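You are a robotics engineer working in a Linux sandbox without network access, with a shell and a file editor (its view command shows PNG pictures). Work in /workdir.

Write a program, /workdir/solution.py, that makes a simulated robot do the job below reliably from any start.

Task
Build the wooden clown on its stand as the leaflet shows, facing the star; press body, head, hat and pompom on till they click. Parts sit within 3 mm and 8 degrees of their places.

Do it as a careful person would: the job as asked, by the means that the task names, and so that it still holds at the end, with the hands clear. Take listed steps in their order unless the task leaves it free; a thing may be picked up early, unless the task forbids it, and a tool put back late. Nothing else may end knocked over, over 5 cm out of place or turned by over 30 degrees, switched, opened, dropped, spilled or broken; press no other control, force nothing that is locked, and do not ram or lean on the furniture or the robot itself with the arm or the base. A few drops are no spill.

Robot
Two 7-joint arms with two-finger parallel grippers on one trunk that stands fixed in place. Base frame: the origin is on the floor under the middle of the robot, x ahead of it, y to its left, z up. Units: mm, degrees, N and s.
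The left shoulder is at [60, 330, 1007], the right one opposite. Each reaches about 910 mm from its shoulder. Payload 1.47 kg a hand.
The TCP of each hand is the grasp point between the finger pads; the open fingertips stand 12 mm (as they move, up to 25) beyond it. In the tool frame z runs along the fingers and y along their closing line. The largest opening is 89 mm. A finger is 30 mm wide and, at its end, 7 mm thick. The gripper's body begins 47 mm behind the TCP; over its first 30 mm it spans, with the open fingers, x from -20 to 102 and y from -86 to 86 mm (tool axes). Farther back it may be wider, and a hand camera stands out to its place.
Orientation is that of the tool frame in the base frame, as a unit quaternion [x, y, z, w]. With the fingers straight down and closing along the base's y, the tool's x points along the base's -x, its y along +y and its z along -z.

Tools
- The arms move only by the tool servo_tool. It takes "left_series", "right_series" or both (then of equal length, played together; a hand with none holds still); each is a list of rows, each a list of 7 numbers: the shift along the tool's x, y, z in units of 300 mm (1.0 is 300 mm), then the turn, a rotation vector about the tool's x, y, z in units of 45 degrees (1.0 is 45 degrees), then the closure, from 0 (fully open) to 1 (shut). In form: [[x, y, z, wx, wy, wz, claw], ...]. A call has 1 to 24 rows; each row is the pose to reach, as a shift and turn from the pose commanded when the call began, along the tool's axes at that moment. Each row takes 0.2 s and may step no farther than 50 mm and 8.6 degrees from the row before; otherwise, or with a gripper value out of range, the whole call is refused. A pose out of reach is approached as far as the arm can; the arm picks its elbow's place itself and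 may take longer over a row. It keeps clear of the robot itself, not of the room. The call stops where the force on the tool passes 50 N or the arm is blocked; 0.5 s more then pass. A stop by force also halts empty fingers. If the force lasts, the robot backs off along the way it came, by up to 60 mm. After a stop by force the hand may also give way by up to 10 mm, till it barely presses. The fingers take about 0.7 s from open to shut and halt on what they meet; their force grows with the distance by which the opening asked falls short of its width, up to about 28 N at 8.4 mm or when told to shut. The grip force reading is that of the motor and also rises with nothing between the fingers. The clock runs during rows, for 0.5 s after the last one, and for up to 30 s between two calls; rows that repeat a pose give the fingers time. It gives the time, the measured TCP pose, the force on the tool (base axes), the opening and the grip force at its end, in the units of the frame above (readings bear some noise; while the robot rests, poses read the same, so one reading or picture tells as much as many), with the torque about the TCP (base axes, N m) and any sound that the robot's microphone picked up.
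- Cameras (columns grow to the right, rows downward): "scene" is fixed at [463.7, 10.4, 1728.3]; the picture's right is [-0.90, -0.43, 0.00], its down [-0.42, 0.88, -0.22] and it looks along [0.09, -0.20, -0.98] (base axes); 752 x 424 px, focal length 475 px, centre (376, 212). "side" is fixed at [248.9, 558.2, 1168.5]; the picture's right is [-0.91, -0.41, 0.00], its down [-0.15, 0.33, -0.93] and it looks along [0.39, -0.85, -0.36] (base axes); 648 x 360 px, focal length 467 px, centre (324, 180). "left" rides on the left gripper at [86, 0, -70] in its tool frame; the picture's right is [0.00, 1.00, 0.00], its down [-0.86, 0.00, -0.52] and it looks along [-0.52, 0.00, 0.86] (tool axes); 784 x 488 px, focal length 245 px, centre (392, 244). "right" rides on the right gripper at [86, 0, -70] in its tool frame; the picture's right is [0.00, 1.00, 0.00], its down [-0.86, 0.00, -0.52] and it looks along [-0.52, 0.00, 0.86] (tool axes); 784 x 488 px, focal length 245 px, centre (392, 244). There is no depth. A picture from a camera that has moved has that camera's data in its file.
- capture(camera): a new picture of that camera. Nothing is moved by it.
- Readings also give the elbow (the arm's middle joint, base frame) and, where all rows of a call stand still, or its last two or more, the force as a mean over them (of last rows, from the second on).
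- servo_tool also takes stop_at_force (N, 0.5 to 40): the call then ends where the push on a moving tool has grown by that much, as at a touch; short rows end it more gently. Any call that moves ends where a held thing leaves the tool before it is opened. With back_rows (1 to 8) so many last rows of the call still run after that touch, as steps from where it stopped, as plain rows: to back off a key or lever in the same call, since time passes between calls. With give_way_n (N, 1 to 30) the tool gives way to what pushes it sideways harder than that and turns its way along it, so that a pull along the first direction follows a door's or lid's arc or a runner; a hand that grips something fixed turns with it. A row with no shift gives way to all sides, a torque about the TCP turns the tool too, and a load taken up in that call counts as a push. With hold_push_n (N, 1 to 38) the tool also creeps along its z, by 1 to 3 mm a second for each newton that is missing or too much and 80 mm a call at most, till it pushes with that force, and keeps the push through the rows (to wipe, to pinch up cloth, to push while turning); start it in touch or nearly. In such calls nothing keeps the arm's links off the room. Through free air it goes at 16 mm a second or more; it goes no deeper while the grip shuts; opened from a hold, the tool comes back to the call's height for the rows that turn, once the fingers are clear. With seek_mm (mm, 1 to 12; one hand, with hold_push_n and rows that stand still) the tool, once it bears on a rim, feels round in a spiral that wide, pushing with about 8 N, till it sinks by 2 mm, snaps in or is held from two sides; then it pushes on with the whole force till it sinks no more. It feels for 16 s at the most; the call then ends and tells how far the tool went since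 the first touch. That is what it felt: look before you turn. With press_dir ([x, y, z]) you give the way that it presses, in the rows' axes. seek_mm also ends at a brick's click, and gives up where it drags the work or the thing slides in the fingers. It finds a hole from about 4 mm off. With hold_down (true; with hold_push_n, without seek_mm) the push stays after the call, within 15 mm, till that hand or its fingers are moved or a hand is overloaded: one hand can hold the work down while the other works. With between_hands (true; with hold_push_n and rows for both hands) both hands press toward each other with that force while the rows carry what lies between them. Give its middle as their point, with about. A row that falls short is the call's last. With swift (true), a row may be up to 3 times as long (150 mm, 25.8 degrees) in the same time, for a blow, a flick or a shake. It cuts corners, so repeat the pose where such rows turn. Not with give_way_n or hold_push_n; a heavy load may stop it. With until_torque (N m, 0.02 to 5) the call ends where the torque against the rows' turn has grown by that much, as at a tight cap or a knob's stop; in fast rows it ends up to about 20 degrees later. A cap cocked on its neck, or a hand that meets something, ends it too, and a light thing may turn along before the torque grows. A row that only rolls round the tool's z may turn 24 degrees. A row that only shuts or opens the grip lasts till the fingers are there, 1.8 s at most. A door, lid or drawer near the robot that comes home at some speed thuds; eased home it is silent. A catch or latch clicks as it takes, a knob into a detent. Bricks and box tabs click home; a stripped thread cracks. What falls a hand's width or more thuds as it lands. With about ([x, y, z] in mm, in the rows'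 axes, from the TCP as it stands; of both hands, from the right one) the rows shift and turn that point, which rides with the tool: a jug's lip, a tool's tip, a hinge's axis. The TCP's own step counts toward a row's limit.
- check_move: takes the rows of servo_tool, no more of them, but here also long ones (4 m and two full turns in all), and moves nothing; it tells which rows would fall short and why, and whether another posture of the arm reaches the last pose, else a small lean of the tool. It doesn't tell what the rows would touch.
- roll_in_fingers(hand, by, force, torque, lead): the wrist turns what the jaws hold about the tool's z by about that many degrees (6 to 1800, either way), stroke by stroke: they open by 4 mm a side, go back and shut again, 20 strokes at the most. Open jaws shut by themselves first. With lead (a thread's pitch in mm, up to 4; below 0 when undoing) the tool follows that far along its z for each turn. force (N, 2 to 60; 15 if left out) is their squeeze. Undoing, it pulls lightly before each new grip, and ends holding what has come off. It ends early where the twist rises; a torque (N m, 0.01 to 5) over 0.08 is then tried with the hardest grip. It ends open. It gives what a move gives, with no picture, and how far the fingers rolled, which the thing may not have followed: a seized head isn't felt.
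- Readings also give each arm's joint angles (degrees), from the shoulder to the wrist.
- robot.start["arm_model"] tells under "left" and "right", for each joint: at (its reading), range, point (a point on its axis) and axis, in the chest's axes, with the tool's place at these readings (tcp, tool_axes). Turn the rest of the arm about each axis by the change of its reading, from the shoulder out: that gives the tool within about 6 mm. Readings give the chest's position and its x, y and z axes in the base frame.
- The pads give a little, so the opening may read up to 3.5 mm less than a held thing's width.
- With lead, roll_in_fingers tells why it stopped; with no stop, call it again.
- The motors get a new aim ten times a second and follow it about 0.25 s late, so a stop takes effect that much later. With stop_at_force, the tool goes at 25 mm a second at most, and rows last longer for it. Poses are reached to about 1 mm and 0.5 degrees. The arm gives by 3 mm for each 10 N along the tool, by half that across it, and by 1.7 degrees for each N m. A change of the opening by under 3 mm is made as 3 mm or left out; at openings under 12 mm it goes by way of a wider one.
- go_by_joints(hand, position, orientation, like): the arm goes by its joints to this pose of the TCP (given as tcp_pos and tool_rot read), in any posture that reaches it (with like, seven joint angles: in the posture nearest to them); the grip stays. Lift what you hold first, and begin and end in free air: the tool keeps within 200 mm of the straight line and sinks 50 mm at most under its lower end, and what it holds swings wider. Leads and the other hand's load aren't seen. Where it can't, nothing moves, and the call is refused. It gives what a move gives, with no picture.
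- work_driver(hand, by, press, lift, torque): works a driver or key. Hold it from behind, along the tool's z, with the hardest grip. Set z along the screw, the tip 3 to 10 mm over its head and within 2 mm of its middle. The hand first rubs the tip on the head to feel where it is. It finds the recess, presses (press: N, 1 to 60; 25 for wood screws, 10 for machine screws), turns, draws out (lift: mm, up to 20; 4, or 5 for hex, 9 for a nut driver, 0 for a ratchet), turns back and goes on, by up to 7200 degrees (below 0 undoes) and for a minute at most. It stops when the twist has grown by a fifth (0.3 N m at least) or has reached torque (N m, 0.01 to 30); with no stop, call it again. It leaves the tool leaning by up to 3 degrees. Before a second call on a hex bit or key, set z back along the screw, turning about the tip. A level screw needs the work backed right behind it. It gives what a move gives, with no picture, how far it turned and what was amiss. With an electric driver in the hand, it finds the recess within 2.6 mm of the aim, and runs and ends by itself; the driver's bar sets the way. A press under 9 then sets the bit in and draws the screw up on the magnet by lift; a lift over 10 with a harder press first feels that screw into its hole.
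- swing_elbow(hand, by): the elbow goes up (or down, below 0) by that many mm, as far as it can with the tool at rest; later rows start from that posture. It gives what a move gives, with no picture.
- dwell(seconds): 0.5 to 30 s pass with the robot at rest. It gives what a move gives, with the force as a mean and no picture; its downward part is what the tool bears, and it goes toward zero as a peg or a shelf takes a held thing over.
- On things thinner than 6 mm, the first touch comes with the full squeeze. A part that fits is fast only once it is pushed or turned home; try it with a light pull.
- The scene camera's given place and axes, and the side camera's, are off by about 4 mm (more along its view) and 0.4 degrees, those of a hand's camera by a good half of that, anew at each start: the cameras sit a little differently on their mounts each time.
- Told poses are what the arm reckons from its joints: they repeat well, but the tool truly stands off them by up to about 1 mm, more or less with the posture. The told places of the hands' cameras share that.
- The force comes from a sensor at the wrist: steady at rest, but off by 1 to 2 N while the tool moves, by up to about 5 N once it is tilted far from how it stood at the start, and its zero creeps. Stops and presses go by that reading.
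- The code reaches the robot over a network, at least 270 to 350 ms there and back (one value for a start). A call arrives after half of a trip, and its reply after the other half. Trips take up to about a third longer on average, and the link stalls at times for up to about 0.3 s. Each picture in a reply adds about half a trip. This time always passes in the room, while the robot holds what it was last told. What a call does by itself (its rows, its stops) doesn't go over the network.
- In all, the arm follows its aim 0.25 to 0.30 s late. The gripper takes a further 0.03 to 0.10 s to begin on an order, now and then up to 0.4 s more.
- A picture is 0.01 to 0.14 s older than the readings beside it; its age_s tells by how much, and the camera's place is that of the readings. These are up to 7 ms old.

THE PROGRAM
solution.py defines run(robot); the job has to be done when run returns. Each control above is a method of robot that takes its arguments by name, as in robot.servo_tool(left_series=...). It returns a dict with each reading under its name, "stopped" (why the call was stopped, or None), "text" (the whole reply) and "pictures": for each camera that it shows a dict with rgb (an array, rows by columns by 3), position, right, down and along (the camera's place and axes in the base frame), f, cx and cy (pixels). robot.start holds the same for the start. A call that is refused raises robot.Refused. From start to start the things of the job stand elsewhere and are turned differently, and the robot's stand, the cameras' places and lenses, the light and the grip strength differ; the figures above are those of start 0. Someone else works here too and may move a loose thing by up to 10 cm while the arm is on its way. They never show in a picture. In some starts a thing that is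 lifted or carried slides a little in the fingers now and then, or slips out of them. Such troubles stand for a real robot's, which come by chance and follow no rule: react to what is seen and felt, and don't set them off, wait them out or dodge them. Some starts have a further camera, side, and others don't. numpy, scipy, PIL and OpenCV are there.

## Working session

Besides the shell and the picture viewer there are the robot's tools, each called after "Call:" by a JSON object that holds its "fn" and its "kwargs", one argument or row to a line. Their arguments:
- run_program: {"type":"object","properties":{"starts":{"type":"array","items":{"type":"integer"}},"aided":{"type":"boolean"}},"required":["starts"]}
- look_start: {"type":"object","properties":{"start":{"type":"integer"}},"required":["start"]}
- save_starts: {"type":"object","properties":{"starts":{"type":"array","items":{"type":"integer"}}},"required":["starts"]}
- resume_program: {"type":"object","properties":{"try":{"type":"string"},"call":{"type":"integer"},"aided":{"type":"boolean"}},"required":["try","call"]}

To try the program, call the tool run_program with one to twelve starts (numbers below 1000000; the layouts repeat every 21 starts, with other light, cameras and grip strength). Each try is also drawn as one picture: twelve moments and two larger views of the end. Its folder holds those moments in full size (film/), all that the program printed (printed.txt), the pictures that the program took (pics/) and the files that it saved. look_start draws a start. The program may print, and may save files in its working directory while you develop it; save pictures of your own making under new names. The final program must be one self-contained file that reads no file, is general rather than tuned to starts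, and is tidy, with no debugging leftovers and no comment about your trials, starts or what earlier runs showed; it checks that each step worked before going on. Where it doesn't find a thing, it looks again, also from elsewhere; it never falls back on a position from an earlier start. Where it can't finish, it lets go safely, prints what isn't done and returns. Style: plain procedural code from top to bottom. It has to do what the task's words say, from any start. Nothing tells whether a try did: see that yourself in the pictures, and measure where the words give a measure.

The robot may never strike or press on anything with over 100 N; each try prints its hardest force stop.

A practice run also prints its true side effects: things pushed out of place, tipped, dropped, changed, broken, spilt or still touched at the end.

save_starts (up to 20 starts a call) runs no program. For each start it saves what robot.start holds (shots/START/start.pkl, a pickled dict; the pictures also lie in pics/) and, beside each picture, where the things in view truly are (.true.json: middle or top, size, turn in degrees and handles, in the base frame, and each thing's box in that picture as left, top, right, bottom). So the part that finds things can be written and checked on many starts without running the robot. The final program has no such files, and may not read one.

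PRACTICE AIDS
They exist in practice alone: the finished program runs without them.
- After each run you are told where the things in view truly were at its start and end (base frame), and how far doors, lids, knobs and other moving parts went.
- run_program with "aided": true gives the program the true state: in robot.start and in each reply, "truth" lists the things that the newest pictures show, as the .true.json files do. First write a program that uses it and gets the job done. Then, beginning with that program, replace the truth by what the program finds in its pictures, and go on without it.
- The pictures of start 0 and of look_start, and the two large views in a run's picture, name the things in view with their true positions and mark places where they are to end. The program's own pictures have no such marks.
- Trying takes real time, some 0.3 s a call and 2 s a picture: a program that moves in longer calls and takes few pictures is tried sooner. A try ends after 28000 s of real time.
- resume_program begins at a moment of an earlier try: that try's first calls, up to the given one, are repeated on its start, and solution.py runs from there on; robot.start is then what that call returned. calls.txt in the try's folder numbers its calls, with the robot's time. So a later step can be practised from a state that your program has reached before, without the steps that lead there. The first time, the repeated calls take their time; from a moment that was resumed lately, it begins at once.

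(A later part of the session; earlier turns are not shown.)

```bash
cd /workdir && cat src/a_head.py; sed -n 1,200p src/f_plan.py
```

```text
"""Builds the wooden clown on its stand.

The hand cameras survey the table and calibrate themselves, and a model of every part is fitted
to the pictures.  Each part is then picked up, passed to the other hand or set down again where
the first grip does not suit its place, lined up over its peg while the free hand watches,
lowered by feel, pressed home if it clicks, and checked.

Units are mm, degrees and N.  A pose is a 4 x 4 matrix in the base frame.
"""
import cv2
import numpy as np
from scipy import ndimage
from scipy.sparse.csgraph import dijkstra
from scipy.spatial import ConvexHull, KDTree
from scipy.spatial.transform import Rotation

HANDS = ('right', 'left')
OTHER = {'right': 'left', 'left': 'right'}
FULL_OPENING = 88.9
UP = np.array([0.0, 0.0, 1.0])
RNG = np.random.default_rng(0)

# The leaflet: each part's seats on the stand (x, y, z, turn), how far its peg goes in, and what carries it.
STEPS = dict(
    shoe=dict(seats=((-15, 0, 14.5, 0), (15, 0, 14.5, 0)), entry=59.5, carrier='stand'),
    frill=dict(seats=((-15, 0, 26.8, 0), (15, 0, 26.8, 0)), entry=47.2, carrier='stand'),
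    bead=dict(seats=((-15, 0, 35, 0), (15, 0, 35, 0)), entry=39, carrier='stand'),
    body=dict(seats=((0, 0, 59.6, 0),), entry=14.4, carrier='stand'),
    arm=dict(seats=((-19, 0, 98.2, 180), (19, 0, 98.2, 0)), entry=10.4, carrier='body'),
    ruff=dict(seats=((0, 0, 113, 0),), entry=22.5, carrier='body'),
    head=dict(seats=((0, 0, 122.4, 0),), entry=13.2, carrier='body'),
    hair=dict(seats=((0, 0, 162.4, 0),), entry=20, carrier='head'),
    hat=dict(seats=((0, 0, 170.6, 0),), entry=11.8, carrier='head'),
    pompom=dict(seats=((0, 0, 196.6, 0),), entry=7, carrier='hat'),
    balloon=dict(seats=((42, 28, 2.4, 0),), entry=11.6, carrier='stand'))
CLICKING = dict(body=(52.8, 8), head=(39.9, 5.8), hat=(25.9, 5), pompom=(16, 0))   # top face and width of the peg on it
LOOSE = ('shoe', 'frill', 'bead', 'ruff', 'hair', 'balloon')
ROUND = ('frill', 'bead', 'ruff', 'hair', 'hat', 'pompom', 'balloon')
TWO_SIDED = ('frill', 'bead', 'ruff', 'hair')

LINK = {}      # the robot, and how many clicks it has heard
ARMS = {}      # for each hand: its kinematic chain, its readings, its camera and what it holds
ROOM = {}      # table, wall, leaflet and clutter, as surveyed
THINGS = []    # the stand, the rack and the parts, as last seen


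# ---------------------------------------------------------------- poses

def frame(position=(0, 0, 0), rotation=np.eye(3)):
    """A pose, or an array of poses, from positions and rotation matrices."""
    position, rotation = np.asarray(position, float), np.asarray(rotation, float)
    pose = np.zeros(np.broadcast_shapes(position.shape[:-1], rotation.shape[:-2]) + (4, 4))
    pose[..., :3, :3], pose[..., :3, 3], pose[..., 3, 3] = rotation, position, 1
    return pose


def turn(axes, *angles):
    """Rotation matrices for successive turns about the moving axes, as in turn('ZY', 90, 45)."""
    angles = np.stack(np.broadcast_arrays(*angles), -1)
    matrices = Rotation.from_euler(axes, angles.reshape(-1, len(axes)), degrees=True).as_matrix()
    return matrices.reshape(angles.shape[:-1] + (3, 3))


def from_vector(vector):
    return Rotation.from_rotvec(vector, degrees=True).as_matrix()


def to_vector(rotation):
    return Rotation.from_matrix(rotation).as_rotvec(degrees=True)


def invert(pose):
    back = np.swapaxes(pose[..., :3, :3], -1, -2)
    return frame(-(back @ pose[..., :3, 3:])[..., 0], back)


def apply(pose, points):
    """Points (n x 3) carried by a pose, or by each of several poses."""
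    return points @ np.swapaxes(pose[..., :3, :3], -1, -2) + pose[..., None, :3, 3]


def shifted(pose, shift):
    return frame(pose[..., :3, 3] + shift, pose[..., :3, :3])


def backed(tools, distance):
    return shifted(tools, -distance * tools[..., :3, 2])


def length(vectors):
    return np.sqrt((np.asarray(vectors) ** 2).sum(-1))


def unit(vectors):
    return vectors / (length(vectors)[..., None] + 1e-12)


def angle_between(a, b):
    return np.degrees(np.arccos(np.clip((unit(a) * unit(b)).sum(-1), -1, 1)))


def swing_between(a, b):
    """The least turn that takes one direction to another."""
    return from_vector(unit(np.cross(a, b)) * angle_between(a, b)[..., None])


def heading(vector):
    return np.degrees(np.arctan2(vector[..., 1], vector[..., 0]))


def aim(azimuth, tilt, roll=0.0):
    """Tool axes with the fingers tilted from straight down towards an azimuth; camera uppermost at no roll."""
    return turn('ZY', azimuth, -np.asarray(tilt)) @ np.diag([1.0, -1.0, -1.0]) @ turn('Z', roll)
# ---------------------------------------------------------------- planning grips

TIP_SPOTS = ((0, 5.2), (0, 3.8), (11.2, 3.5), (-11.2, 3.5))    # on the pad: off its middle, and back from its tip
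DEEP_SPOTS = ((0, 12), (0, 6), (8, 7), (-8, 7))
PINCHES = dict(     # where the pads meet a part, its width there, their closing line, an axis it may turn about, a cost
    shoe=[((0, 0, 6.5), 20.8, 0, None, 0), ((0, -9.4, 5.2), 23.0, 0, None, 0), ((0, -18.8, 5.2), 23.0, 0, None, 0.5),
          ((0, -10, 5.2), 40.9, 1, None, 2.5)],
    frill=[((0, 0, 6.5), 25.8, 0, None, 0)],
    bead=[((0, 0, 12), 25.6, 0, None, 0)],
    body=[((0, 0, 18), 58.4, 0, None, 0), ((0, 0, 18), 37.6, 1, None, 0)],
    arm=[((3, 0, 8), 15.0, 1, 0, 1.5), ((18, 0, 8), 14.2, 1, 0, 0), ((28, 0, 8), 13.6, 1, 0, 0),
         ((19.1, 0, 8), 53.8, 0, None, 1.5)],
    ruff=[((0, 0, 6.5), 53.0, 0, None, 0)],
    head=[((0, 0, 20), 46.4, 0, 2, 0)],
    hair=[((0, 0, 6.5), 44.0, 0, None, 0)],
    hat=[((0, 0, 6.5), 29.0, 0, None, 0)],
    pompom=[((0, 0, 6.5), 17.0, 0, None, 0)],
    balloon=[((0, 0, 101), 26.7, 0, None, 0), ((0, 0, 64), 4.9, 0, None, 0), ((0, 0, 45), 4.9, 0, None, 0)])
PLAY = 8.0             # by so much the fingers open wider than a part, at least
BACK_OFF = 45.0        # from so far back along the fingers a hand comes in
HOVER = 14.0           # so high over its peg a part is lined up
LIFT = 35.0            # so high a part is raised before it is carried off
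REGRIP_COST = 7.0


def grips_for(part):
    """Ways to hold a part: the tool's poses in the part's frame, the widths held, and a cost for slight holds."""
    kind, up = part['kind'], part['pose'][2, :3]
    spots = np.array(DEEP_SPOTS if kind in ('bead', 'body', 'head', 'balloon') else TIP_SPOTS, float)
    pitches = np.arange(0, 360, 15.0)
    found = []
    for middle, width, closing, axis, toll in PINCHES[kind]:
        lines = np.eye(3)[[closing]]
        if axis is not None:
            level = unit(np.cross(np.eye(3)[axis], up + 1e-3))
            lines = from_vector(np.arange(0, 180, 15.0)[:, None] * np.eye(3)[axis]) @ level
        down = np.eye(3)[2 if axis is None else axis] * -1
        axes = np.stack([np.cross(lines, down), lines, np.tile(down, (len(lines), 1))], -1)
        axes = (axes[:, None, None] @ turn('YZ', pitches[:, None], np.array([0, 180]))).reshape(-1, 3, 3)
        held = frame(np.c_[-spots[:, 0], 0 * spots[:, 0], spots[:, 1] - fingertip(width)])
        tools = (frame(middle, axes[:, None]) @ held).reshape(-1, 4, 4)
        slight = np.tile(4 / np.minimum(15 - np.abs(spots[:, 0]), spots[:, 1]), len(axes))
        if kind == 'arm':
            pin = apply(invert(tools), MODELS[kind]['marks'])
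            slight += 2 * ((np.abs(pin[..., 0]) < 17) & (pin[..., 2] < fingertip(width) + 2)).mean(1)
        fits = hand_gap(tools, width + 4, MODELS[kind]['points'][::2], 2) > 0.8
        found.append((tools[fits], np.full(fits.sum(), width), slight[fits] + toll))
    return [np.concatenate(column) for column in zip(*found)]


def odd_grips(part, count=1000):
    """Like grips_for, for a part that is hard to get at: any way from above in which the pads squeeze it squarely."""
    model = MODELS[part['kind']]
    points = model['points'][thin_out(model['points'], 2 + model['radius'] / 20)]
    tilts, lying = RNG.uniform(0, 75, count), apply(part['pose'], points)
    rolls = RNG.choice([0, 180], count) + RNG.uniform(-90, 90, count) * np.minimum(1, 12 / (tilts + 1))
    axes = aim(RNG.uniform(-90, 90, count), tilts, rolls)
    tips = lying[RNG.integers(len(points), size=(2, count))].mean(0)
    tips += (axes @ RNG.uniform((-14, 0, 0), (14, 0, 12), (count, 3))[..., None])[..., 0]
    tips[:, 2] = np.maximum(tips[:, 2], lying[:, 2].min() + 2 + np.abs(axes[:, 2, :2]) @ (15.5, 22))
    tips, axes = apply(invert(part['pose']), tips), part['pose'][:3, :3].T @ axes
    local = apply(invert(frame(tips, axes)), points)
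    margins = np.minimum(15 - np.abs(local[..., 0]), -local[..., 2])
    across = np.where((margins > 0) & (local[..., 2] > -38), local[..., 1], np.nan)
    across[:, 0] = np.where(np.isnan(across).all(1), 0, across[:, 0])
    sides = np.nanmin(across, 1), np.nanmax(across, 1)
    touching = [np.abs(across - side[:, None]) < 0.7 for side in sides]
    first, second = ((local * touch[..., None]).sum(1) / touch.sum(1)[:, None] for touch in touching)
    margins = np.minimum(*[np.where(touch, margins, 0).max(1) for touch in touching])
    widths = np.ceil((sides[1] - sides[0]) / 2) * 2
    skews = angle_between(second - first, (0, 1, 0))
    good = (margins > 3) & (skews < 22) & (widths > 3) & (widths < 70)
    tips, axes, widths = (tips + axes[:, :, 1] * (sides[0] + sides[1])[:, None] / 2)[good], axes[good], widths[good]
    tools = backed(frame(tips, axes), fingertip(widths)[:, None])
    fits = np.zeros(len(tools), bool)
    for width in np.unique(widths):
        fits[widths == width] = hand_gap(tools[widths == width], width + 4, points, 2) > 0.8
    slight = 2 + (4 / np.maximum(margins, 1) + skews / 10)[good] + length(tips - model['middle']) / 15
    return tools[fits], widths[fits], slight[fits]


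def flip(kind):
    """Turns a two-sided ring over, in its own frame."""
    return frame(2 * MODELS[kind]['middle'][2] * UP, turn('X', 180))


def alike_poses(kind, pose):
    """All the poses in which a part fills the same place."""
    if kind not in ROUND:
        return pose[None]
    up = pose[2, :3]
    spins = frame(rotation=turn('Z', np.arange(0, 360, 15.0) + (heading(up) + 90 if abs(up[2]) < 0.9 else 0)))
    return pose @ (np.r_[spins, spins @ flip(kind)] if kind in TWO_SIDED and up[2] < 0.7 else spins)


def rate(hand, tools, widths, obstacles, rise, alone=False):
    """What it costs a hand to hold something at each tool pose, to back off and to rise; and its postures."""
    costs, postures = np.full(len(tools), np.inf), np.zeros((len(tools), 7))
    wrists = backed(tools, 250)[:, :3, 3]
    near = np.flatnonzero((length(wrists - ARMS[hand]['pivots'][1]) < 740) & (room_gap(wrists) > 55))
    smear = np.concatenate([obstacles - drop * UP for drop in np.linspace(0, rise, int(rise / 5) + 2)])
    smear = np.concatenate([obstacles, smear[thin_out(smear, 3)]])
    smear = smear[smear[:, 2] > ROOM['top']]
    for width in np.unique(widths[near]):
        live = near[widths[near] == width]
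        for opening in (width, width + PLAY):
            corners = np.concatenate([piece['corners'] for piece in hand_pieces(opening)])
            live = live[room_gap(apply(tools[live], corners[:16])).min(1) > 1]
            live = live[room_gap(apply(tools[live], corners[16:])).min(1) > 3]
        if not len(live):
            continue
        joints, reached = inverse(hand, tools[live])
        live, joints = live[reached], joints[reached]
        gaps = np.full(len(live), 12.0)
        for opening in (width + PLAY, width):
            gaps = np.minimum(gaps, hand_gap(tools[live], opening, smear, 12))
            live, joints, gaps = live[gaps > 1], joints[gaps > 1], gaps[gaps > 1]
        if not len(live):
            continue
        fine = hand_gap(backed(tools[live], BACK_OFF / 2), width + PLAY, obstacles, 12) > 1
        effort, room = 0, 60
        for poses in (tools[live], backed(tools[live], BACK_OFF), shifted(tools[live], rise * UP)):
            moved, reached = glided(hand, poses, joints)
            fine &= reached & (np.abs(moved - joints).max(1) < 40)
            effort = np.maximum(effort, strain(moved))
            room = np.minimum(room, arm_gaps(hand, moved, obstacles, None if alone else ARMS[OTHER[hand]]['parked']))
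        sight = angle_between(tools[live, :3, :3] @ (-1, 0, 1), -UP)
        cost = (4 * effort + 3 * np.maximum(0, 1 - gaps / 8) ** 2 + 3 * np.maximum(0, 1 - room / 40) ** 2
                + 0.5 * (sight / 45) ** 2)
        costs[live], postures[live] = np.where(fine & (room > 8), cost, np.inf), joints
    return costs, postures


def rate_places(hand, places, grips, widths, obstacles, rise, load=None):
    """For rows of alike part poses and some grips: the least costs, with their part poses and postures.

    It costs more if the points of a load can't be brought in along the fingers.
    """
    tools = places[:, None] @ grips[None, :, None]
    shape, tools = tools.shape[:3], tools.reshape(-1, 4, 4)
    costs, postures = rate(hand, tools, np.broadcast_to(widths[:, None], shape).ravel(), obstacles, rise)
    live = np.isfinite(costs)
    if load is not None and live.any():
        swept = load - tools[live, None, None, :3, 2] * np.arange(10, 61, 10)[:, None, None]
        costs[live] += 6 * (KDTree(obstacles).query(swept, distance_upper_bound=6)[0].min((1, 2)) < 6)
    costs = costs.reshape(shape)
    row, grip, best = np.arange(len(places))[:, None], np.arange(len(grips)), costs.argmin(2)
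    return costs.min(2), places[row, best], postures.reshape(shape + (7,))[row, grip, best]


def seats_of(kind):
    return [frame(seat[:3], turn('Z', seat[3])) for seat in STEPS[kind]['seats']]


def holder_of(part):
    return next((hand for hand in HANDS if ARMS[hand]['load'] is part), None)


def obstacles_besides(part):
    return np.concatenate([points_of([thing for thing in standing_things() if thing is not part]), ROOM['clutter']])


def rate_seats(hand, part, seats, grips, widths):
    """Like rate_places, for the best of some seats.  A ring is let go just over its seat, or higher up at a cost."""
    kind, obstacles, entry = part['kind'], obstacles_besides(part), STEPS[part['kind']]['entry']
    costs, places, postures = np.full(len(grips), np.inf), np.zeros((len(grips), 4, 4)), np.zeros((len(grips), 7))
    stick = seats[0][:3, 3] + np.arange(entry + HOVER, 125, 6)[:, None] * UP if kind == 'balloon' else None
    lowest, highest = 3 * (kind in TWO_SIDED), 22 if kind == 'shoe' else (entry - 7) * (kind in LOOSE)
    for drop in [drop for drop in (lowest, lowest + 6, 13, 22, 33) if drop <= highest]:
        toll = np.sqrt((drop - lowest) / 4) * (1 if kind in ROUND else 2.5)
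        open_ = np.flatnonzero(costs > toll + 1)
        rows = np.concatenate([alike_poses(kind, shifted(seat, drop * UP)) for seat in seats])[None]
        rated = rate_places(hand, rows, grips[open_], widths[open_], obstacles, entry - drop + HOVER, stick)
        cost, place, posture = (column[0] for column in rated)
        better = cost + toll < costs[open_]
        chosen = open_[better]
        costs[chosen], places[chosen], postures[chosen] = cost[better] + toll, place[better], posture[better]
    return costs, places, postures


def free_spots(part, count):
    """Roomy spots on the table, within easy reach."""
    spots = np.mgrid[ROOM['front'] + 65:730:12, ROOM['wall'] + 110:170:12].reshape(2, -1).T
    taken = obstacles_besides(part)
    room = length(spots[:, None] - taken[thin_out(taken * [1, 1, 0], 6), :2]).min(1) - MODELS[part['kind']]['radius']
    worth = np.where(room > 8, np.minimum(room, 50) - length(spots - (600, -90)) / 12, -np.inf)
    found = []
    while len(found) < count and np.isfinite(worth.max()):
        found.append(np.r_[spots[worth.argmax()], 0])
        worth[length(spots - found[-1][:2]) < 90] = -np.inf
    return found


def resting_places(part):
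    """Rows of alike poses in which a part may be set down, what each costs, and the row in which it comes to rest.

    The hat may also be let go leaning on its brim, from where it drops upright.
    """
    kind = part['kind']
    rests, others = [np.eye(3)] * (kind not in ('arm', 'balloon')), MODELS[kind]['rests']
```

```bash
cd /workdir && sed -n 100,130p runs/045_start203/calls.txt; grep -n "shoe mount" runs/045_start203/log.txt | head; cat runs/046_start203/printed.txt runs/047_start203/printed.txt runs/048_start203/printed.txt runs/049_start194/printed.txt
```

```text
100 188.9 s servo_tool
101 191.1 s servo_tool
102 191.5 s capture
103 194.5 s go_by_joints
104 196.0 s go_by_joints
105 197.1 s servo_tool
106 197.4 s capture
107 200.9 s go_by_joints
108 202.3 s dwell
109 202.7 s capture
110 204.9 s go_by_joints
111 206.5 s go_by_joints
112 208.4 s go_by_joints
113 211.0 s go_by_joints
114 212.3 s go_by_joints
115 213.6 s dwell
116 213.9 s capture
117 214.5 s capture
118 216.3 s servo_tool
119 217.4 s servo_tool
120 217.7 s capture
121 218.2 s capture
122 219.8 s servo_tool
123 220.8 s servo_tool
124 223.3 s servo_tool
125 224.1 s servo_tool
126 226.9 s dwell
127 229.9 s go_by_joints
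128 231.9 s go_by_joints
129 233.3 s dwell
130 235.1 s servo_tool
218:[191|62] == shoe mount right tilt 0 width 23.0
223:[197|63] picture p019 right shoe mount
227:[202|64] picture p020 left shoe mount
235:[214|64] picture p021 left shoe mount
236:[214|65] picture p022 right shoe mount
244:[217|65] picture p023 left shoe mount
245:[217|65] picture p024 right shoe mount
264:[240|66] picture p025 right shoe mount
271:[250|67] picture p026 right shoe mount
280:[258|67] picture p027 right shoe mount
start 223.3 22.8 0.2 [668.0, -67.7, 834.7] [ 0. -0. -1.]
regrip 223.3 22.8 0.2 None
moved 224.1 0.0 22.5 [668.3, -67.6, 834.8] stopped in row 1 (right hand): the held thing left the tool; the commanded pose is now the measured one
[(520.0, 74.0, 747.0, 0), (709.0, 362.0, 753.0, 148)]
after 0.0 22.9 [] [(520.0, 74.0, 747.0, 0), (709.0, 362.0, 753.0, 148)]
start 223.3 22.8 27.4 [668.0, -67.7, 834.6]
time: 223.3
left_tcp_pos: [565.7, 13.0, 847.0]
left_tool_rot: [-0.483, 0.672, -0.198, 0.525]
left_force: [0.0, -0.3, 0.1]
left_moment: [0.06, 0.03, 0.07]
left_width: 28.7
left_grasp_force: 0.1
left_joint angles: [55.6, 29.1, -8.5, 117.5, -97.8, 53.9, 21.0]
left_elbow: [172.8, 178.9, 1237.9]
right_tcp_pos: [668.0, -67.7, 834.6]
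right_tool_rot: [0.719, 0.695, 0.001, 0.001]
right_force: [0.3, 0.3, 0.4]
right_moment: [-0.05, 0.04, 0.0]
right_width: 22.8
right_grasp_force: 27.4
right_joint angles: [22.6, 45.9, 1.1, 71.9, -0.9, 62.1, -64.3]
right_elbow: [287.9, -234.2, 1173.0]
right joints allow a turn about the tool's z of: [260.0, -120.0]
chest position: [0.0, 0.1, 1007.0]
chest axes: [[1.0, 0.0, 0.0], [0.0, 1.0, 0.0], [0.0, 0.0, 1.0]]
224.7 22.8 27.7 [0.1, 0.3, 0.2] None
226.1 22.8 28.1 [0.1, 0.2, 0.3] None
227.4 22.8 27.8 [0.2, 0.3, 0.3] None
228.7 22.8 28.0 [0.2, 0.2, 0.2] None
230.0 22.8 28.0 [0.2, 0.4, 0.1] None
231.3 22.8 28.3 [0.2, 0.3, 0.2] None
232.7 22.8 27.9 [0.1, 0.2, 0.1] None
234.0 22.8 28.1 [0.2, 0.3, 0.1] None
[([668.0, -56.0, 815.0], 1), ([520.0, 74.0, 747.0], 0)]
start 220.8 22.8 27.4 [667.9, -69.2, 845.2]
time: 220.8
left_tcp_pos: [565.7, 13.1, 847.0]
left_tool_rot: [-0.483, 0.672, -0.198, 0.525]
left_force: [0.1, -0.2, 0.0]
left_moment: [0.05, 0.03, 0.05]
left_width: 28.7
left_grasp_force: 0.1
left_joint angles: [55.6, 29.1, -8.5, 117.5, -97.8, 53.9, 21.0]
left_elbow: [172.8, 178.9, 1237.9]
right_tcp_pos: [667.9, -69.2, 845.2]
right_tool_rot: [0.721, 0.693, 0.0, 0.0]
right_force: [-0.3, 0.4, -0.1]
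right_moment: [-0.06, -0.02, 0.01]
right_width: 22.8
right_grasp_force: 27.4
right_joint angles: [22.6, 45.2, 0.9, 71.5, -0.8, 63.3, -64.0]
right_elbow: [285.9, -235.2, 1176.0]
right joints allow a turn about the tool's z of: [260.0, -120.0]
chest position: [0.0, 0.1, 1007.0]
chest axes: [[1.0, 0.0, 0.0], [0.0, 1.0, 0.0], [0.0, 0.0, 1.0]]
222.2 22.8 27.7 [0.1, 0.5, 0.2] None
223.5 22.8 28.1 [0.1, 0.6, 0.0] None
224.8 22.8 27.8 [0.2, 0.5, 0.0] None
226.1 22.8 28.0 [0.1, 0.4, 0.0] None
227.4 22.8 28.0 [0.1, 0.6, 0.3] None
228.8 22.8 28.3 [0.1, 0.5, 0.2] None
230.1 22.8 27.9 [-0.1, 0.5, 0.2] None
231.4 22.8 28.1 [0.1, 0.4, 0.1] None
[([669.0, -57.0, 825.0], 0), ([520.0, 74.0, 747.0], 0)]
start 148.3 18.0 1.6 [647.3, -7.4, 861.2] None
right [([509.0, 1.0, 759.0], 57)] {'stopped': None, 'taken': ''}
scene [([360.0, -2.0, 30.0], 109)] {'stopped': None, 'taken': ''}
right [([319.0, 132.0, 24.0], 70)] {'stopped': None, 'taken': ''}
scene [([268.0, 282.0, 16.0], 144)] {'stopped': None, 'taken': ''}
right [([264.0, 293.0, 6.0], 179)] {'stopped': None, 'taken': ''}
scene [([264.0, 293.0, 6.0], 179)] {'stopped': None, 'taken': ''}
152.4 0.0 19.0 None
```

```bash
cd /workdir && grep -v "^ *$" runs/045_start194/log.txt | cut -c1-260 | sed -n 60,110p; cat drops.py
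```

```text
[79|3] hop left [ 662.2   19.9 1045.4] q [ 34.  22.  -2. 121.  17. -40. -16.] dq [ 0.  0. -0. -0.  0.  0. -1.] None
[81|3] hop left [700. -10. 921.] q [29. 33. -2. 95. -4. 18.  6.] dq [-0.  0.  0. -0.  0.  0. -0.] None
[82|3] glide left [700.5  -9.8 904.8] err [ 0.5  0.2 -0.2] F [ 1.   0.5 -3.2] w 88.7 
[82|3] picture p011 left 
[84|3] glide left [700.1  -8.6 921.8] err [-0.8  0.6  1.1] F [-0.1  0.4 -2.3] w 88.7 
[84|3] route left by [0, np.int32(2), np.int32(1)] of 196 tries 0 room 20
[86|3] hop left [699.7  -9.  939.8] q [29. 31. -2. 94. -3. 20.  6.] dq [ 0. -0. -0. -0. -0. -0.  0.] None
[88|3] hop left [567.9  20.8 920.8] q [ 32.  20.  -0. 100.  -2.  51. -62.] dq [-1.  0.  1. -0. -1.  0.  0.] None
[89|3] glide left [569.8  19.5 904.8] err [-0.2 -0.5 -0.2] F [ 0.1  0.2 -0.1] w 88.7 
[89|3] picture p012 left 
[91|3] glide left [568.4  20.  922.5] err [0.3 0.  1.2] F [-0.1  0.2 -0.4] w 88.7 
[93|3] hop left [ 420.  380. 1080.] q [ -9. -39.  -1. 139.   3.  60. -11.] dq [ 1.  0. -1. -0. -0.  0.  0.] None
[94|5]   candidate rack [640.7 119.5 748. ] tilt 0 score 1.89 support 0.97
[94|5]   candidate rack [653.9 119.8 748. ] tilt 0 score 1.49 support 0.68
[94|6]   candidate stand [669.7 -18.2 750.1] tilt 0 score 1.51 support 0.97
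[94|6]   candidate stand [669.6 -18.2 750.1] tilt 0 score 1.51 support 0.99
[94|7]   candidate balloon [727.1 114.8 824. ] tilt 5 score 1.90 support 0.93
[94|7]   candidate balloon [727.1 114.8 823.9] tilt 5 score 1.90 support 0.93
[94|11]   spin body by -180 votes 0.00 against -1.07
[94|11]   candidate body [ 657.2 -297.8  759. ] tilt 90 score 1.66 support 0.93
[94|11]   candidate body [ 657.2 -297.8  758.9] tilt 90 score 1.66 support 0.93
[94|11]   candidate body [ 657.2 -297.6  758.9] tilt 90 score 1.69 support 0.94
[94|13]   spin head by 30 votes 0.00 against -0.32
[94|14]   spin head by -84 votes -0.01 against -1.06
[94|14]   spin head by -84 votes -0.01 against -1.10
[94|14]   candidate head [ 755.6 -296.5  762.2] tilt 115 score 1.70 support 0.98
[94|15]   candidate ruff [ 613.4 -142.9  744. ] tilt 0 score 1.72 support 0.89
[94|15]   candidate ruff [ 613.3 -142.5  744. ] tilt 0 score 1.73 support 0.90
[94|15]   candidate ruff [ 613.5 -142.8  744. ] tilt 0 score 1.72 support 0.91
[94|15]   candidate ruff [ 613.4 -142.7  744. ] tilt 0 score 1.72 support 0.89
[94|16]   candidate hair [ 566.2 -215.8  744. ] tilt 0 score 1.96 support 0.99
[94|16]   candidate hair [ 566.3 -215.9  744. ] tilt 0 score 1.95 support 0.98
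[94|16]   candidate hair [ 566.2 -215.8  744. ] tilt 0 score 1.97 support 0.99
[94|16]   candidate hair [ 566.3 -215.9  744. ] tilt 0 score 1.93 support 0.99
[94|17]   candidate hat [ 765.4 -109.7  749.9] tilt 0 score 1.33 support 0.79
[94|17]   candidate hat [785.6  98.7 749.8] tilt 0 score 0.58 support 0.17
[94|17]   candidate hat [574.  173.6 749.8] tilt 0 score 0.63 support 0.32
[94|17]   candidate hat [675.1 178.3 749.8] tilt 0 score 0.56 support 0.26
[94|18]   candidate shoe [ 545.2 -324.7  745.8] tilt 0 score 1.79 support 0.98
[94|18]   candidate shoe [ 544.9 -324.9  745.8] tilt 0 score 1.77 support 0.97
[94|18]   candidate shoe [ 797.5 -199.7  745.8] tilt 0 score 1.76 support 0.98
[94|20]   candidate shoe [ 797.6 -199.5  745.8] tilt 0 score 1.75 support 0.99
[94|20]   candidate shoe [ 797.5 -199.7  745.8] tilt 0 score 1.75 support 0.98
[94|20]   candidate shoe [ 797.5 -199.7  745.8] tilt 0 score 1.75 support 0.98
[94|20]   candidate shoe [574.9 273.9 745.8] tilt 0 score 0.93 support 0.47
[94|23]   candidate arm [775.  100.2 748.2] tilt 63 score 1.68 support 0.88
[94|23]   candidate arm [567.5  53.3 748.3] tilt 129 score 1.58 support 0.84
[94|26]   candidate arm [567.5  53.4 748.3] tilt 127 score 1.57 support 0.83
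[94|26]   candidate arm [567.5  53.4 748.3] tilt 127 score 1.57 support 0.83
[94|28]   candidate bead [673.6 179.5 751.9] tilt 0 score 1.30 support 0.64
[94|28]   candidate bead [673.6 179.4 751.9] tilt 0 score 1.27 support 0.63
import sys,glob,pickle,re,numpy as np
K={'shoe':'clown shoe','frill':'ankle frill','bead':'striped leg bead','body':'clown body','arm':'clown arm','ruff':'neck ruff','head':'clown head','hair':'yarn hair ring','hat':'clown hat','pompom':'pompom','balloon':'wooden balloon'}
for run in sys.argv[1:]:
  for r in sorted(glob.glob(f'runs/{run}*')):
    try: L=open(r+'/log.txt').read().split('\n')
    except OSError: continue
    for i,l in enumerate(L):
        m=re.search(r'SETBACK the (\w+) (slipped out of|is not seen in) the (\w+)',l)
        if not m: continue
        moves=[x for x in L[max(0,i-40):i] if re.search(r'\] (hop|glide) '+m[3],x)]
        mv=next((x for x in moves[::-1] if 'left the tool' in x),moves[-1] if moves else '')
        tag=next(x for x in L[i::-1] if '==' in x).split('==')[1].split('tilt')
        f=next((x for x in L[i:] if re.search('found again '+m[1]+'|SEAT '+m[1],x)),'')
        print(r[5:],l.split('|')[0][1:],m[2][:7],tag[0],re.sub(r' +',' ',' '.join(tag[1:]))[:16],'|',re.sub(r' +',' ',re.search(r'(hop|glide) \w+ (\[.*?\])',mv)[0]) if mv else '','LEFT'*('left the tool' in mv),'->',re.sub(r' +',' ',f.split('] ',1)[-1])[:42])
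```

```bash
cd /workdir && cat ed.py && cat build.py && cat lg && grep -v "^ *$" runs/045_start194/log.txt | grep -v candidate | cut -c1-230 | sed -n '/shoe pick/,$p' | head -90
```

```text
def sub(f,old,new,n=1):
    p='/workdir/src/'+f+'.py'; s=open(p).read()
    assert s.count(old)>=1,('missing',f,old[:70])
    assert n==0 or s.count(old)==n,('count',s.count(old),f,old[:70])
    open(p,'w').write(s.replace(old,new))
def func(f,name,new):
    """replace a whole top-level function (new may hold several, or be empty)"""
    import re
    p='/workdir/src/'+f+'.py'; s=open(p).read()
    m=re.search(r'^def %s\(.*?(?=\n\n\n|\Z)'%name,s,re.S|re.M); assert m,name
    new=new.strip('\n')
    s=s[:m.start()]+new+s[m.end():] if new else s[:m.start()]+s[m.end():].lstrip('\n')
    open(p,'w').write(s.rstrip('\n')+'\n')
import sys,glob
final='final' in sys.argv
extra=[a for a in sys.argv[1:] if a.endswith('.py')]
parts=[]
for m in sorted(glob.glob('/workdir/src/*.py'))+extra:
    L=open(m).read().split('\n')
    if final: L=[l for l in L if not l.rstrip().endswith('# DEV')]
    t='\n'.join(L).strip('\n')
    if t: parts.append(t)
open('/workdir/solution.py','w').write('\n\n\n'.join(parts)+'\n')
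compile(open('/workdir/solution.py').read(),'solution.py','exec')
print(sum(p.count('\n')+3 for p in parts),'lines')
#!/bin/bash
# lg RUN [level] [from] [to] : compact view of a dev log. level 0: key events; 1: + fits; 2: all
f=runs/$1/log.txt; lv=${2:-0}; a=${3:-0}; b=${4:-99999}
awk -v a=$a -v b=$b -F'[][|]' '{ if ($0 ~ /^\[[0-9]+\|/) t=$2+0; if (t>=a && t<=b) print }' $f | case $lv in
0) grep -E "\] (==|SETBACK|EXCEPTION|SEAT|pressed|STOPPED|HEARD|found again)|^[^[]" | sed -E 's/width [0-9.]+//; s/size \[[^]]*\] //; s/  +/ /g' | cut -c1-170;;
1) grep -v -E "\] (hop|picture|  candidate|glide|watch|refused|  rival|  settle)" | sed -E 's/spread \[.*//; s/  +/ /g' | cut -c1-230;;
*) sed -E 's/  +/ /g' | cut -c1-260;;
esac
[94|40] == shoe pick right tilt 0 width 23.0
[126|40] glide right [ 400.  -329.9 1089.8] err [0. 0. 0.] F [ 0.1 -0.1  0. ] w 44.9 
[126|40] route right by [0, np.int32(60), np.int32(1)] of 89 tries 0 room 20
[129|40] hop right [ 460.  -283.6 1019.2] q [ -2. -22.  10. 132.  -2.  61. -30.] dq [ 0.  0. -0. -0.  0.  0.  0.] None
[131|40] hop right [ 556.3 -325.3  811.6] q [ 21.  19. -21. 122.  10.  41.  -5.] dq [-1. -0.  1.  0. -1. -0.  0.] None
[133|40] picture p013 right shoe pick
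[133|40] still there? shoe support 0.94 of 93 moved [-0.4  0.5 -0. ] [-0.  -0.  -0.6] 
[134|40] glide right [ 556.6 -325.7  800.1] err [ 0.7 -0.7  0.5] F [-0.3 -0.2  0.3] w 44.9 
[136|40] glide right [ 555.9 -324.5  766.2] err [-0.   0.5 -0.4] F [-0.6 -0.3  0.5] w 44.9 
[138|40] glide right [ 555.8 -324.6  766. ] err [-0.1 -0.1 -0.2] F [-0.2  0.1  0.4] w 22.8 
[138|40] gripped shoe opening 22.8 of 23.0
[140|40] glide right [ 555.7 -324.6  801. ] err [-0.1  0.   0. ] F [-0.3 -0.3  0.1] w 22.8 
[140|40] picture p014 right shoe pick
[140|40]   rival score 1.07 support 0.52 against 1.38 0.85 
[140|40]   rival score 1.40 support 0.86 against 1.38 0.85 
[140|40] hold shoe 1 support 0.85 of 110 score 1.38 shift [ 0.6  0.2 -0.3] turn [ 0.1 -1.3 -1.2]    
[140|40] == shoe mount right tilt 0 width 23.0
[140|41] route right by [0, np.int32(136), np.int32(133), np.int32(1)] of 208 tries 34 room 20
[145|41] hop right [ 637.2 -136.9  840.2] q [ 26.  35.  -9.  91.   5.  56. -78.] dq [-2. -0.  2.  0. -2. -0.  1.] None
[147|41] hop right [649.8 -95.3 864.3] q [  25.   38.   -4.   80.    2.   62. -133.] dq [ 0.  0. -0. -0. -0. -0.  0.] None
[148|41] hop right [647.4  -6.8 862. ] q [  29.   47.   -0.   66.   -0.   68. -161.] dq [-1.  0.  2. -0. -2.  0.  1.] None
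[149|41] glide right [647.4  -7.3 861.1] err [-0.  -0.5  7.1] F [-0.4 -0.3  0.1] w 0.0 stopped in row 1 (right hand): the held thing left the tool; the commanded pose is now the
[152|41] HEARD  thud, thud
[152|41] SETBACK the shoe slipped out of the right hand
[152|41] route right by [0, np.int32(3), np.int32(1)] of 52 tries 0 room 20
[154|41] hop right [710.2  -5.4 872.1] q [  23.   45.    3.   73.    9.   45. -144.] dq [-0. -0.  0. -0. -0.  0.  0.] None
[155|41] hop right [710.2  -5.4 854.1] q [  23.   46.    3.   74.    9.   43. -145.] dq [-0.  0.  0. -0. -0. -0.  0.] None
[156|41] watch right no. 0 cost 2.9 range 105 slope 25 azimuth -11
[156|41] picture p015 right shoe mount
[156|42] route right by [0, np.int32(8), np.int32(1)] of 51 tries 7 room 20
[158|42] hop right [710.8  -5.9 949.2] q [  23.   41.    3.   67.    8.   55. -142.] dq [-1. -0.  1.  0. -1. -0.  0.] None
[161|42] hop right [597.  -46.7 848. ] q [  5.  49.   3.  82.  61.  83. -49.] dq [-0. -0.  0.  0. -0. -0. -0.] None
[163|42] watch right no. 0 cost 4.8 range 105 slope 48 azimuth 121
[163|42] picture p016 right shoe mount
[163|43] route right by [0, np.int32(26), np.int32(1)] of 47 tries 7 room 20
[166|43] hop right [ 722.5 -180.3 1006.7] q [ 18.  35.  -2.  66. -13.  70. -28.] dq [ 0.  0. -0. -0.  0. -0. -0.] None
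[168|43] hop right [643.6 -35.2 856. ] q [ 37.  56.  -4.  51. -18.  85. -20.] dq [-1.  0.  3. -0. -2.  1.  1.] None
[169|43] watch right no. 0 cost 6.3 range 105 slope 43 azimuth -113
[169|43] picture p017 right shoe mount
[169|43] still there? stand support 0.03 of 785 moved [ 0.8  0.9 -0. ] [-0.   0.  -0.1] 
[169|44] found again stand as clown [722.2  15.4 750.1] score 1.47 
[176|46] hop right [ 544.6 -311.   904.7] q [ -2.  -5.   4. 144.  -2.  16.   5.] dq [ 4.  0. -4.  0. -1. -0.  1.] None
[178|46] picture p018 right shoe mount
[181|46] hop right [ 614.  -290.7  894.5] q [ 11.  15.  -7. 113.   2.  44. -72.] dq [-1.  0.  1. -0. -0.  0.  0.] None
[183|46] picture p019 right shoe mount
[186|46] hop right [ 708.1 -311.   902.2] q [ 17.  22. -16. 119.  -3.  -0.  13.] dq [ 0.  0. -0.  0.  0.  0. -0.] None
[187|46] picture p020 right shoe mount
[190|46] hop right [ 600.  -180.5  901.6] q [ 28.  26.  -3. 144.  21. -58.  -2.] dq [-0. -0. -0.  0. -0.  0.  0.] None
[191|46] picture p021 right shoe mount
[194|46] hop right [ 704.2 -143.1  899.6] q [ 15.  25.   2. 111.   3.   9.  -5.] dq [ 2. -0. -2. -0.  1.  0. -0.] None
[195|46] picture p022 right shoe mount
[198|46] hop right [ 646.2 -145.7  893.7] q [ 18.  19.  -0. 112.   0.  27.  45.] dq [ 0. -0. -0.  0.  0. -0. -0.] None
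[200|46] hop right [ 580.4 -163.9  897.7] q [ 19.  14.  -0. 114.  -3.  45.  96.] dq [ 0. -0. -0.  0. -0. -0.  0.] None
[201|46] picture p023 right shoe mount
[204|46] hop right [ 508.2 -267.7 1027.6] q [  4. -15.   3. 127.   3.  55.  41.] dq [ 0. -0. -0.  0. -0. -0.  0.] None
[206|46] hop right [ 400. -330. 1090.] q [-12. -44.   7. 140.  10.  65. -13.] dq [-1. -0.  0.  0.  1. -0. -1.] None
[210|46] hop left [546.  211.6 900. ] q [ 14.  -1.   0. 140. -13.  17.  20.] dq [-2.  0.  2. -0.  0.  0. -0.] None
[211|46] picture p024 left shoe mount
[214|46] hop left [616.1 142.  896.4] q [ 19.  21.  -0. 104.  -2.  47.  85.] dq [-1.  0.  1. -0. -1.  0.  1.] None
[215|46] picture p025 left shoe mount
[218|47] hop left [717.2 141.6 915.8] q [ 23.  26.  -8. 110. -11.   5.  18.] dq [ 1.  0. -1.  0. -0. -0.  1.] None
[220|47] picture p026 left shoe mount
[222|47] hop left [662.3  42.7 908.2] q [ 35.  27.  -8. 122.   9. -23.   6.] dq [-0. -0. -0.  0. -1. -0.  1.] None
[223|47] hop left [589.3  33.3 914.2] q [ 47.  29.  -7. 133.  30. -51.  -6.] dq [-1. -0.  0.  0.  0.  0. -0.] None
[225|47] picture p027 left shoe mount
[227|47] hop left [647.2 -38.2 892.2] q [ 39.  32.  -4. 114.  13. -18.   1.] dq [-2.  0.  3. -0.  4. -0. -5.] None
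[229|47] hop left [694.5 -21.5 892.6] q [31. 35. -3. 96. -5. 14.  9.] dq [ 0. -0. -1.  0. -0. -0.  0.] None
[231|47] picture p028 left shoe mount
[234|47] hop left [561.1  24.3 924.2] q [ 32.  19.  -0. 102.  -2.  51. -62.] dq [-1.  0.  2. -0. -0.  0.  0.] None
[236|47] picture p029 left shoe mount
[239|47] hop left [ 420.  380. 1080.] q [ -9. -39.  -1. 139.   3.  60. -11.] dq [ 0.  0. -0. -0. -0.  0.  0.] None
[240|47] still there? stand support 0.98 of 2166 moved [1.  0.  0.2] [ 0.  -0.  -0.2] 
[249|53] hop right [ 764.1 -242.6  810.2] q [ 29.  51. -16.  82. -58.  44. -44.] dq [-0. -0.  0. -0. -0.  0. -0.] None
[251|53] watch right no. 0 cost 4.0 range 105 slope 65 azimuth -37
[251|54] picture p030 right shoe mount
[251|54] route right by [0, np.int32(39), np.int32(1)] of 44 tries 2 room 20
[253|54] hop right [ 803.1 -232.3  982.2] q [ 23.  36. -13.  81. -47.  37. -32.] dq [-0.  0.  0. -0.  0.  0. -0.] None
[255|54] hop right [ 762.6 -202.7  863.7] q [13. 40. -4. 85.  6. 34. 13.] dq [-1. -0.  1.  0. -1. -0.  0.] None
[257|54] hop right [ 754.2 -183.7  815.5] q [ 4. 44.  4. 89. 60. 31. 58.] dq [-0.  0.  0. -0. -0. -0.  0.] None
[259|54] watch right no. 0 cost 4.6 range 137 slope 59 azimuth 50
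[259|54] picture p031 right shoe mount
[262|54] hop right [ 732.2 -185.7  807. ] q [ 9. 54.  2. 63.  7. 63. 27.] dq [ 0.  0. -0. -0.  0.  0. -0.] None
[263|54] watch right no. 0 cost 7.4 range 129 slope 13 azimuth 123
[263|55] picture p032 right shoe mount
[263|56]   settle shoe tilt 175 support 0.92 score 1.24 -> ['-1 0.75 1.02', '1 0.94 1.08']
[263|56]   settle shoe tilt 175 support 0.93 score 1.25 -> ['-1 0.75 1.02', '1 0.94 1.09']
[263|57]   settle shoe tilt 175 support 0.92 score 1.24 -> ['-1 0.75 1.02', '1 0.94 1.09']
[263|57]   settle shoe tilt 1 support 0.95 score 1.18 -> ['1 0.94 1.09', '-1 0.75 1.02']
[263|58]   settle shoe tilt 1 support 0.95 score 1.17 -> ['1 0.94 1.09', '-1 0.75 1.02']
[263|58]   settle shoe tilt 0 support 0.95 score 1.66 -> ['1 0.94 1.66', '-1 0.75 1.55']
```

```bash
cd /workdir && grep -v "^ *$" runs/045_start203/log.txt | grep -v "candidate\| hop \|route" | cut -c1-230 | sed -n '/shoe mount/,$p' | head -130
```

```text
[191|62] == shoe mount right tilt 0 width 23.0
[197|63] glide right [668. -66. 856.] err [0.  0.4 0.9] F [0.  0.6 0.5] w 22.8 
[197|63] picture p019 right shoe mount
[197|63] still there? stand support 0.90 of 215 moved [ 0.2 -0.8  0. ] [-0.  -0.   0.1] 
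[202|64] watch left no. 0 cost 4.7 range 151 slope 62 azimuth -65
[202|64] picture p020 left shoe mount
[214|64] watch left no. 0 cost 5.9 range 168 slope 87 azimuth 11
[214|64] picture p021 left shoe mount
[214|65] picture p022 right shoe mount
[214|65]   rival score 1.45 support 0.85 against 1.44 0.84 
[214|65]   rival score 1.46 support 0.84 against 1.44 0.84 
[214|65] hold shoe 3 support 0.84 of 262 score 1.44 shift [ 1.3 -0.4  0.2] turn [-0.1 -0.2 -0.4]    
[214|65]   fitted shoe 0.84/259  stand 0.92/643  spread [0.3 0.3 0.3 0.4 0.7 0.6]
[214|65]   line up: shift [ -0.2  -1.7 -11. ] swing 0.8
[216|65] glide right [668.  -67.8 844.9] err [-0.5  0.6  0. ] F [0.2 0.8 0.4] w 22.8 
[217|65] glide right [668.5 -68.7 845.1] err [-0.  -0.3  0.2] F [0.1 0.7 0.3] w 22.8 
[217|65] picture p023 left shoe mount
[217|65] picture p024 right shoe mount
[217|65]   rival score 1.40 support 0.82 against 1.41 0.83 
[217|65]   rival score 1.41 support 0.83 against 1.41 0.83 
[217|65] hold shoe 2 support 0.83 of 189 score 1.41 shift [ 0.  -0.   0.1] turn [ 0.3 -0.1 -0.4]    
[217|65]   fitted shoe 0.82/189  stand 0.92/395  spread [0.2 0.3 0.2 0.5 0.9 0.7]
[217|65]   line up: shift [-0.7  0.6 -0.2] swing 0.4
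[220|65] glide right [668.  -67.7 843.9] err [-0.2  0.7 -1.2] F [0.1 0.4 0.2] w 22.8 
[221|65] glide right [668.  -69.1 845.3] err [-0.2 -0.7  0.2] F [-0.3  0.4 -0.1] w 22.8 
[223|65] glide right [668.1 -67.4 834.8] err [-0.1  1.   0.7] F [0.3 0.3 0.4] w 22.8 
[223|65]   entered at tap 0
[224|65] glide right [668.4 -67.3 834.9] err [ 0.2  1.1 53.3] F [0.4 0.6 0.4] w 0.0 stopped in row 1 (right hand): the held thing left the tool; the commanded pose is now the
[227|65] SETBACK the shoe slipped out of the right hand
[235|66] glide right [668.7 -68.4 859.4] err [-0.  -0.9  0.4] F [-0.1  0.5  0.1] w 0.0 
[240|66] watch right no. 0 cost 3.3 range 112 slope 67 azimuth -19
[240|66] picture p025 right shoe mount
[250|67] watch right no. 0 cost 3.9 range 105 slope 48 azimuth 71
[250|67] picture p026 right shoe mount
[250|67]   fitted shoe 0.10/268  stand 0.94/444  spread [0.4 0.4 0.4 1.4 1.8 2.3]
[250|67]   hanging support 0.16 against 0.10 
[250|67] SEAT shoe side 2.8 height 0.1 tilt 0.4 spin 11.9 is off its peg TRUE 
[258|67] watch right no. 0 cost 3.5 range 105 slope 25 azimuth -20
[258|67] picture p027 right shoe mount
[263|68] watch right no. 0 cost 4.3 range 105 slope 46 azimuth 110
[263|68] picture p028 right shoe mount
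[268|68] watch right no. 0 cost 6.4 range 114 slope 33 azimuth -140
[268|68] picture p029 right shoe mount
[268|68] still there? stand support 0.94 of 762 moved [-0.1  0.3  0. ] [ 0.  -0.   0.3] 
[276|72] picture p030 right shoe mount
[281|72] picture p031 right shoe mount
[286|72] picture p032 right shoe mount
[290|72] picture p033 right shoe mount
[294|72] picture p034 right shoe mount
[300|73] picture p035 right shoe mount
[309|73] picture p036 left shoe mount
[314|73] picture p037 left shoe mount
[319|73] picture p038 left shoe mount
[324|73] picture p039 left shoe mount
[330|73] picture p040 left shoe mount
[334|73] picture p041 left shoe mount
[339|74] still there? stand support 0.96 of 2384 moved [ 0.2  0.2 -0.2] [0. 0. 0.] 
[351|81] watch left no. 0 cost 3.3 range 105 slope 59 azimuth -51
[351|81] picture p042 left shoe mount
[359|82] watch left no. 0 cost 4.0 range 105 slope 60 azimuth 42
[359|82] picture p043 left shoe mount
[363|82] watch left no. 0 cost 7.5 range 105 slope 68 azimuth 9
[363|82] picture p044 left shoe mount
[363|83] inspected shoe score 0.71 
[363|87] SETBACK the shoe is nowhere to be seen
[380|87] watch right no. 0 cost 3.6 range 105 slope 69 azimuth -17
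[380|87] picture p045 right shoe mount
[388|88] watch right no. 0 cost 4.2 range 121 slope 58 azimuth 73
[388|88] picture p046 right shoe mount
[388|88]   fitted shoe 0.11/251  stand 0.90/432  spread [0.5 0.3 0.3 1.2 1.8 2.7]
[388|88]   hanging support 0.15 against 0.11 
[388|88] SEAT shoe side 0.3 height -0.5 tilt 0.6 spin 0.9 is off its peg TRUE 
[396|88] watch right no. 0 cost 3.5 range 105 slope 22 azimuth -12
[396|88] picture p047 right shoe mount
[403|88] watch right no. 0 cost 4.6 range 105 slope 53 azimuth 105
[403|88] picture p048 right shoe mount
[410|89] watch right no. 0 cost 6.6 range 105 slope 27 azimuth -121
[410|89] picture p049 right shoe mount
[410|89] still there? stand support 0.95 of 731 moved [-0.3  0.1 -0. ] [-0.  -0.   0.4] 
[418|90] picture p050 right shoe mount
[423|90] picture p051 right shoe mount
[428|90] picture p052 right shoe mount
[432|90] picture p053 right shoe mount
[436|90] picture p054 right shoe mount
[441|90] picture p055 right shoe mount
[451|90] picture p056 left shoe mount
[455|91] picture p057 left shoe mount
[459|91] picture p058 left shoe mount
[466|91] picture p059 left shoe mount
[470|91] picture p060 left shoe mount
[474|91] picture p061 left shoe mount
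[479|92] still there? stand support 0.96 of 2338 moved [ 0.3  0.2 -0.1] [0. 0. 0.] 
[490|98] watch left no. 0 cost 3.5 range 105 slope 57 azimuth -47
[490|98] picture p062 left shoe mount
[499|99] watch left no. 0 cost 4.0 range 105 slope 64 azimuth 37
[499|99] picture p063 left shoe mount
[506|99] watch left no. 0 cost 7.3 range 125 slope 29 azimuth -148
[506|99] picture p064 left shoe mount
[506|101] inspected shoe score 0.81 
[520|108] watch left no. 0 cost 3.3 range 105 slope 63 azimuth -52
[520|108] picture p065 left shoe mount
[529|109] watch left no. 0 cost 4.0 range 105 slope 61 azimuth 40
[529|109] picture p066 left shoe mount
[535|109] watch left no. 0 cost 6.8 range 105 slope 28 azimuth -155
[535|109] picture p067 left shoe mount
[535|111] inspected shoe score 0.77 
[535|116] SETBACK the shoe is nowhere to be seen
[552|116] watch right no. 0 cost 3.7 range 105 slope 67 azimuth -19
[552|116] picture p068 right shoe mount
[560|117] watch right no. 0 cost 4.2 range 105 slope 43 azimuth 60
[560|117] picture p069 right shoe mount
[560|117]   fitted shoe 0.11/280  stand 0.94/416  spread [0.4 0.3 0.3 1.2 1.8 2.4]
[560|117]   hanging support 0.13 against 0.11 
[560|117] SEAT shoe side 0.2 height -0.2 tilt 0.4 spin 1.8 is off its peg TRUE 
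[566|117] watch right no. 0 cost 3.4 range 105 slope 23 azimuth -5
[566|117] picture p070 right shoe mount
[572|118] watch right no. 0 cost 4.6 range 105 slope 58 azimuth 97
[572|118] picture p071 right shoe mount
[579|118] watch right no. 0 cost 6.1 range 105 slope 30 azimuth -166
[579|118] picture p072 right shoe mount
[579|118] still there? stand support 0.95 of 729 moved [-0.2  0.1  0.1] [-0.  -0.   0.1] 
[579|121]   settle shoe tilt 162 support 0.62 score 0.70 -> ['-1 0.50 0.61', '1 0.47 0.54']
[587|122] picture p073 right shoe mount
[591|122] picture p074 right shoe mount
[596|122] picture p075 right shoe mount
[600|122] picture p076 right shoe mount
[604|122] picture p077 right shoe mount
[609|122] picture p078 right shoe mount
[619|122] picture p079 left shoe mount
[624|122] picture p080 left shoe mount
```

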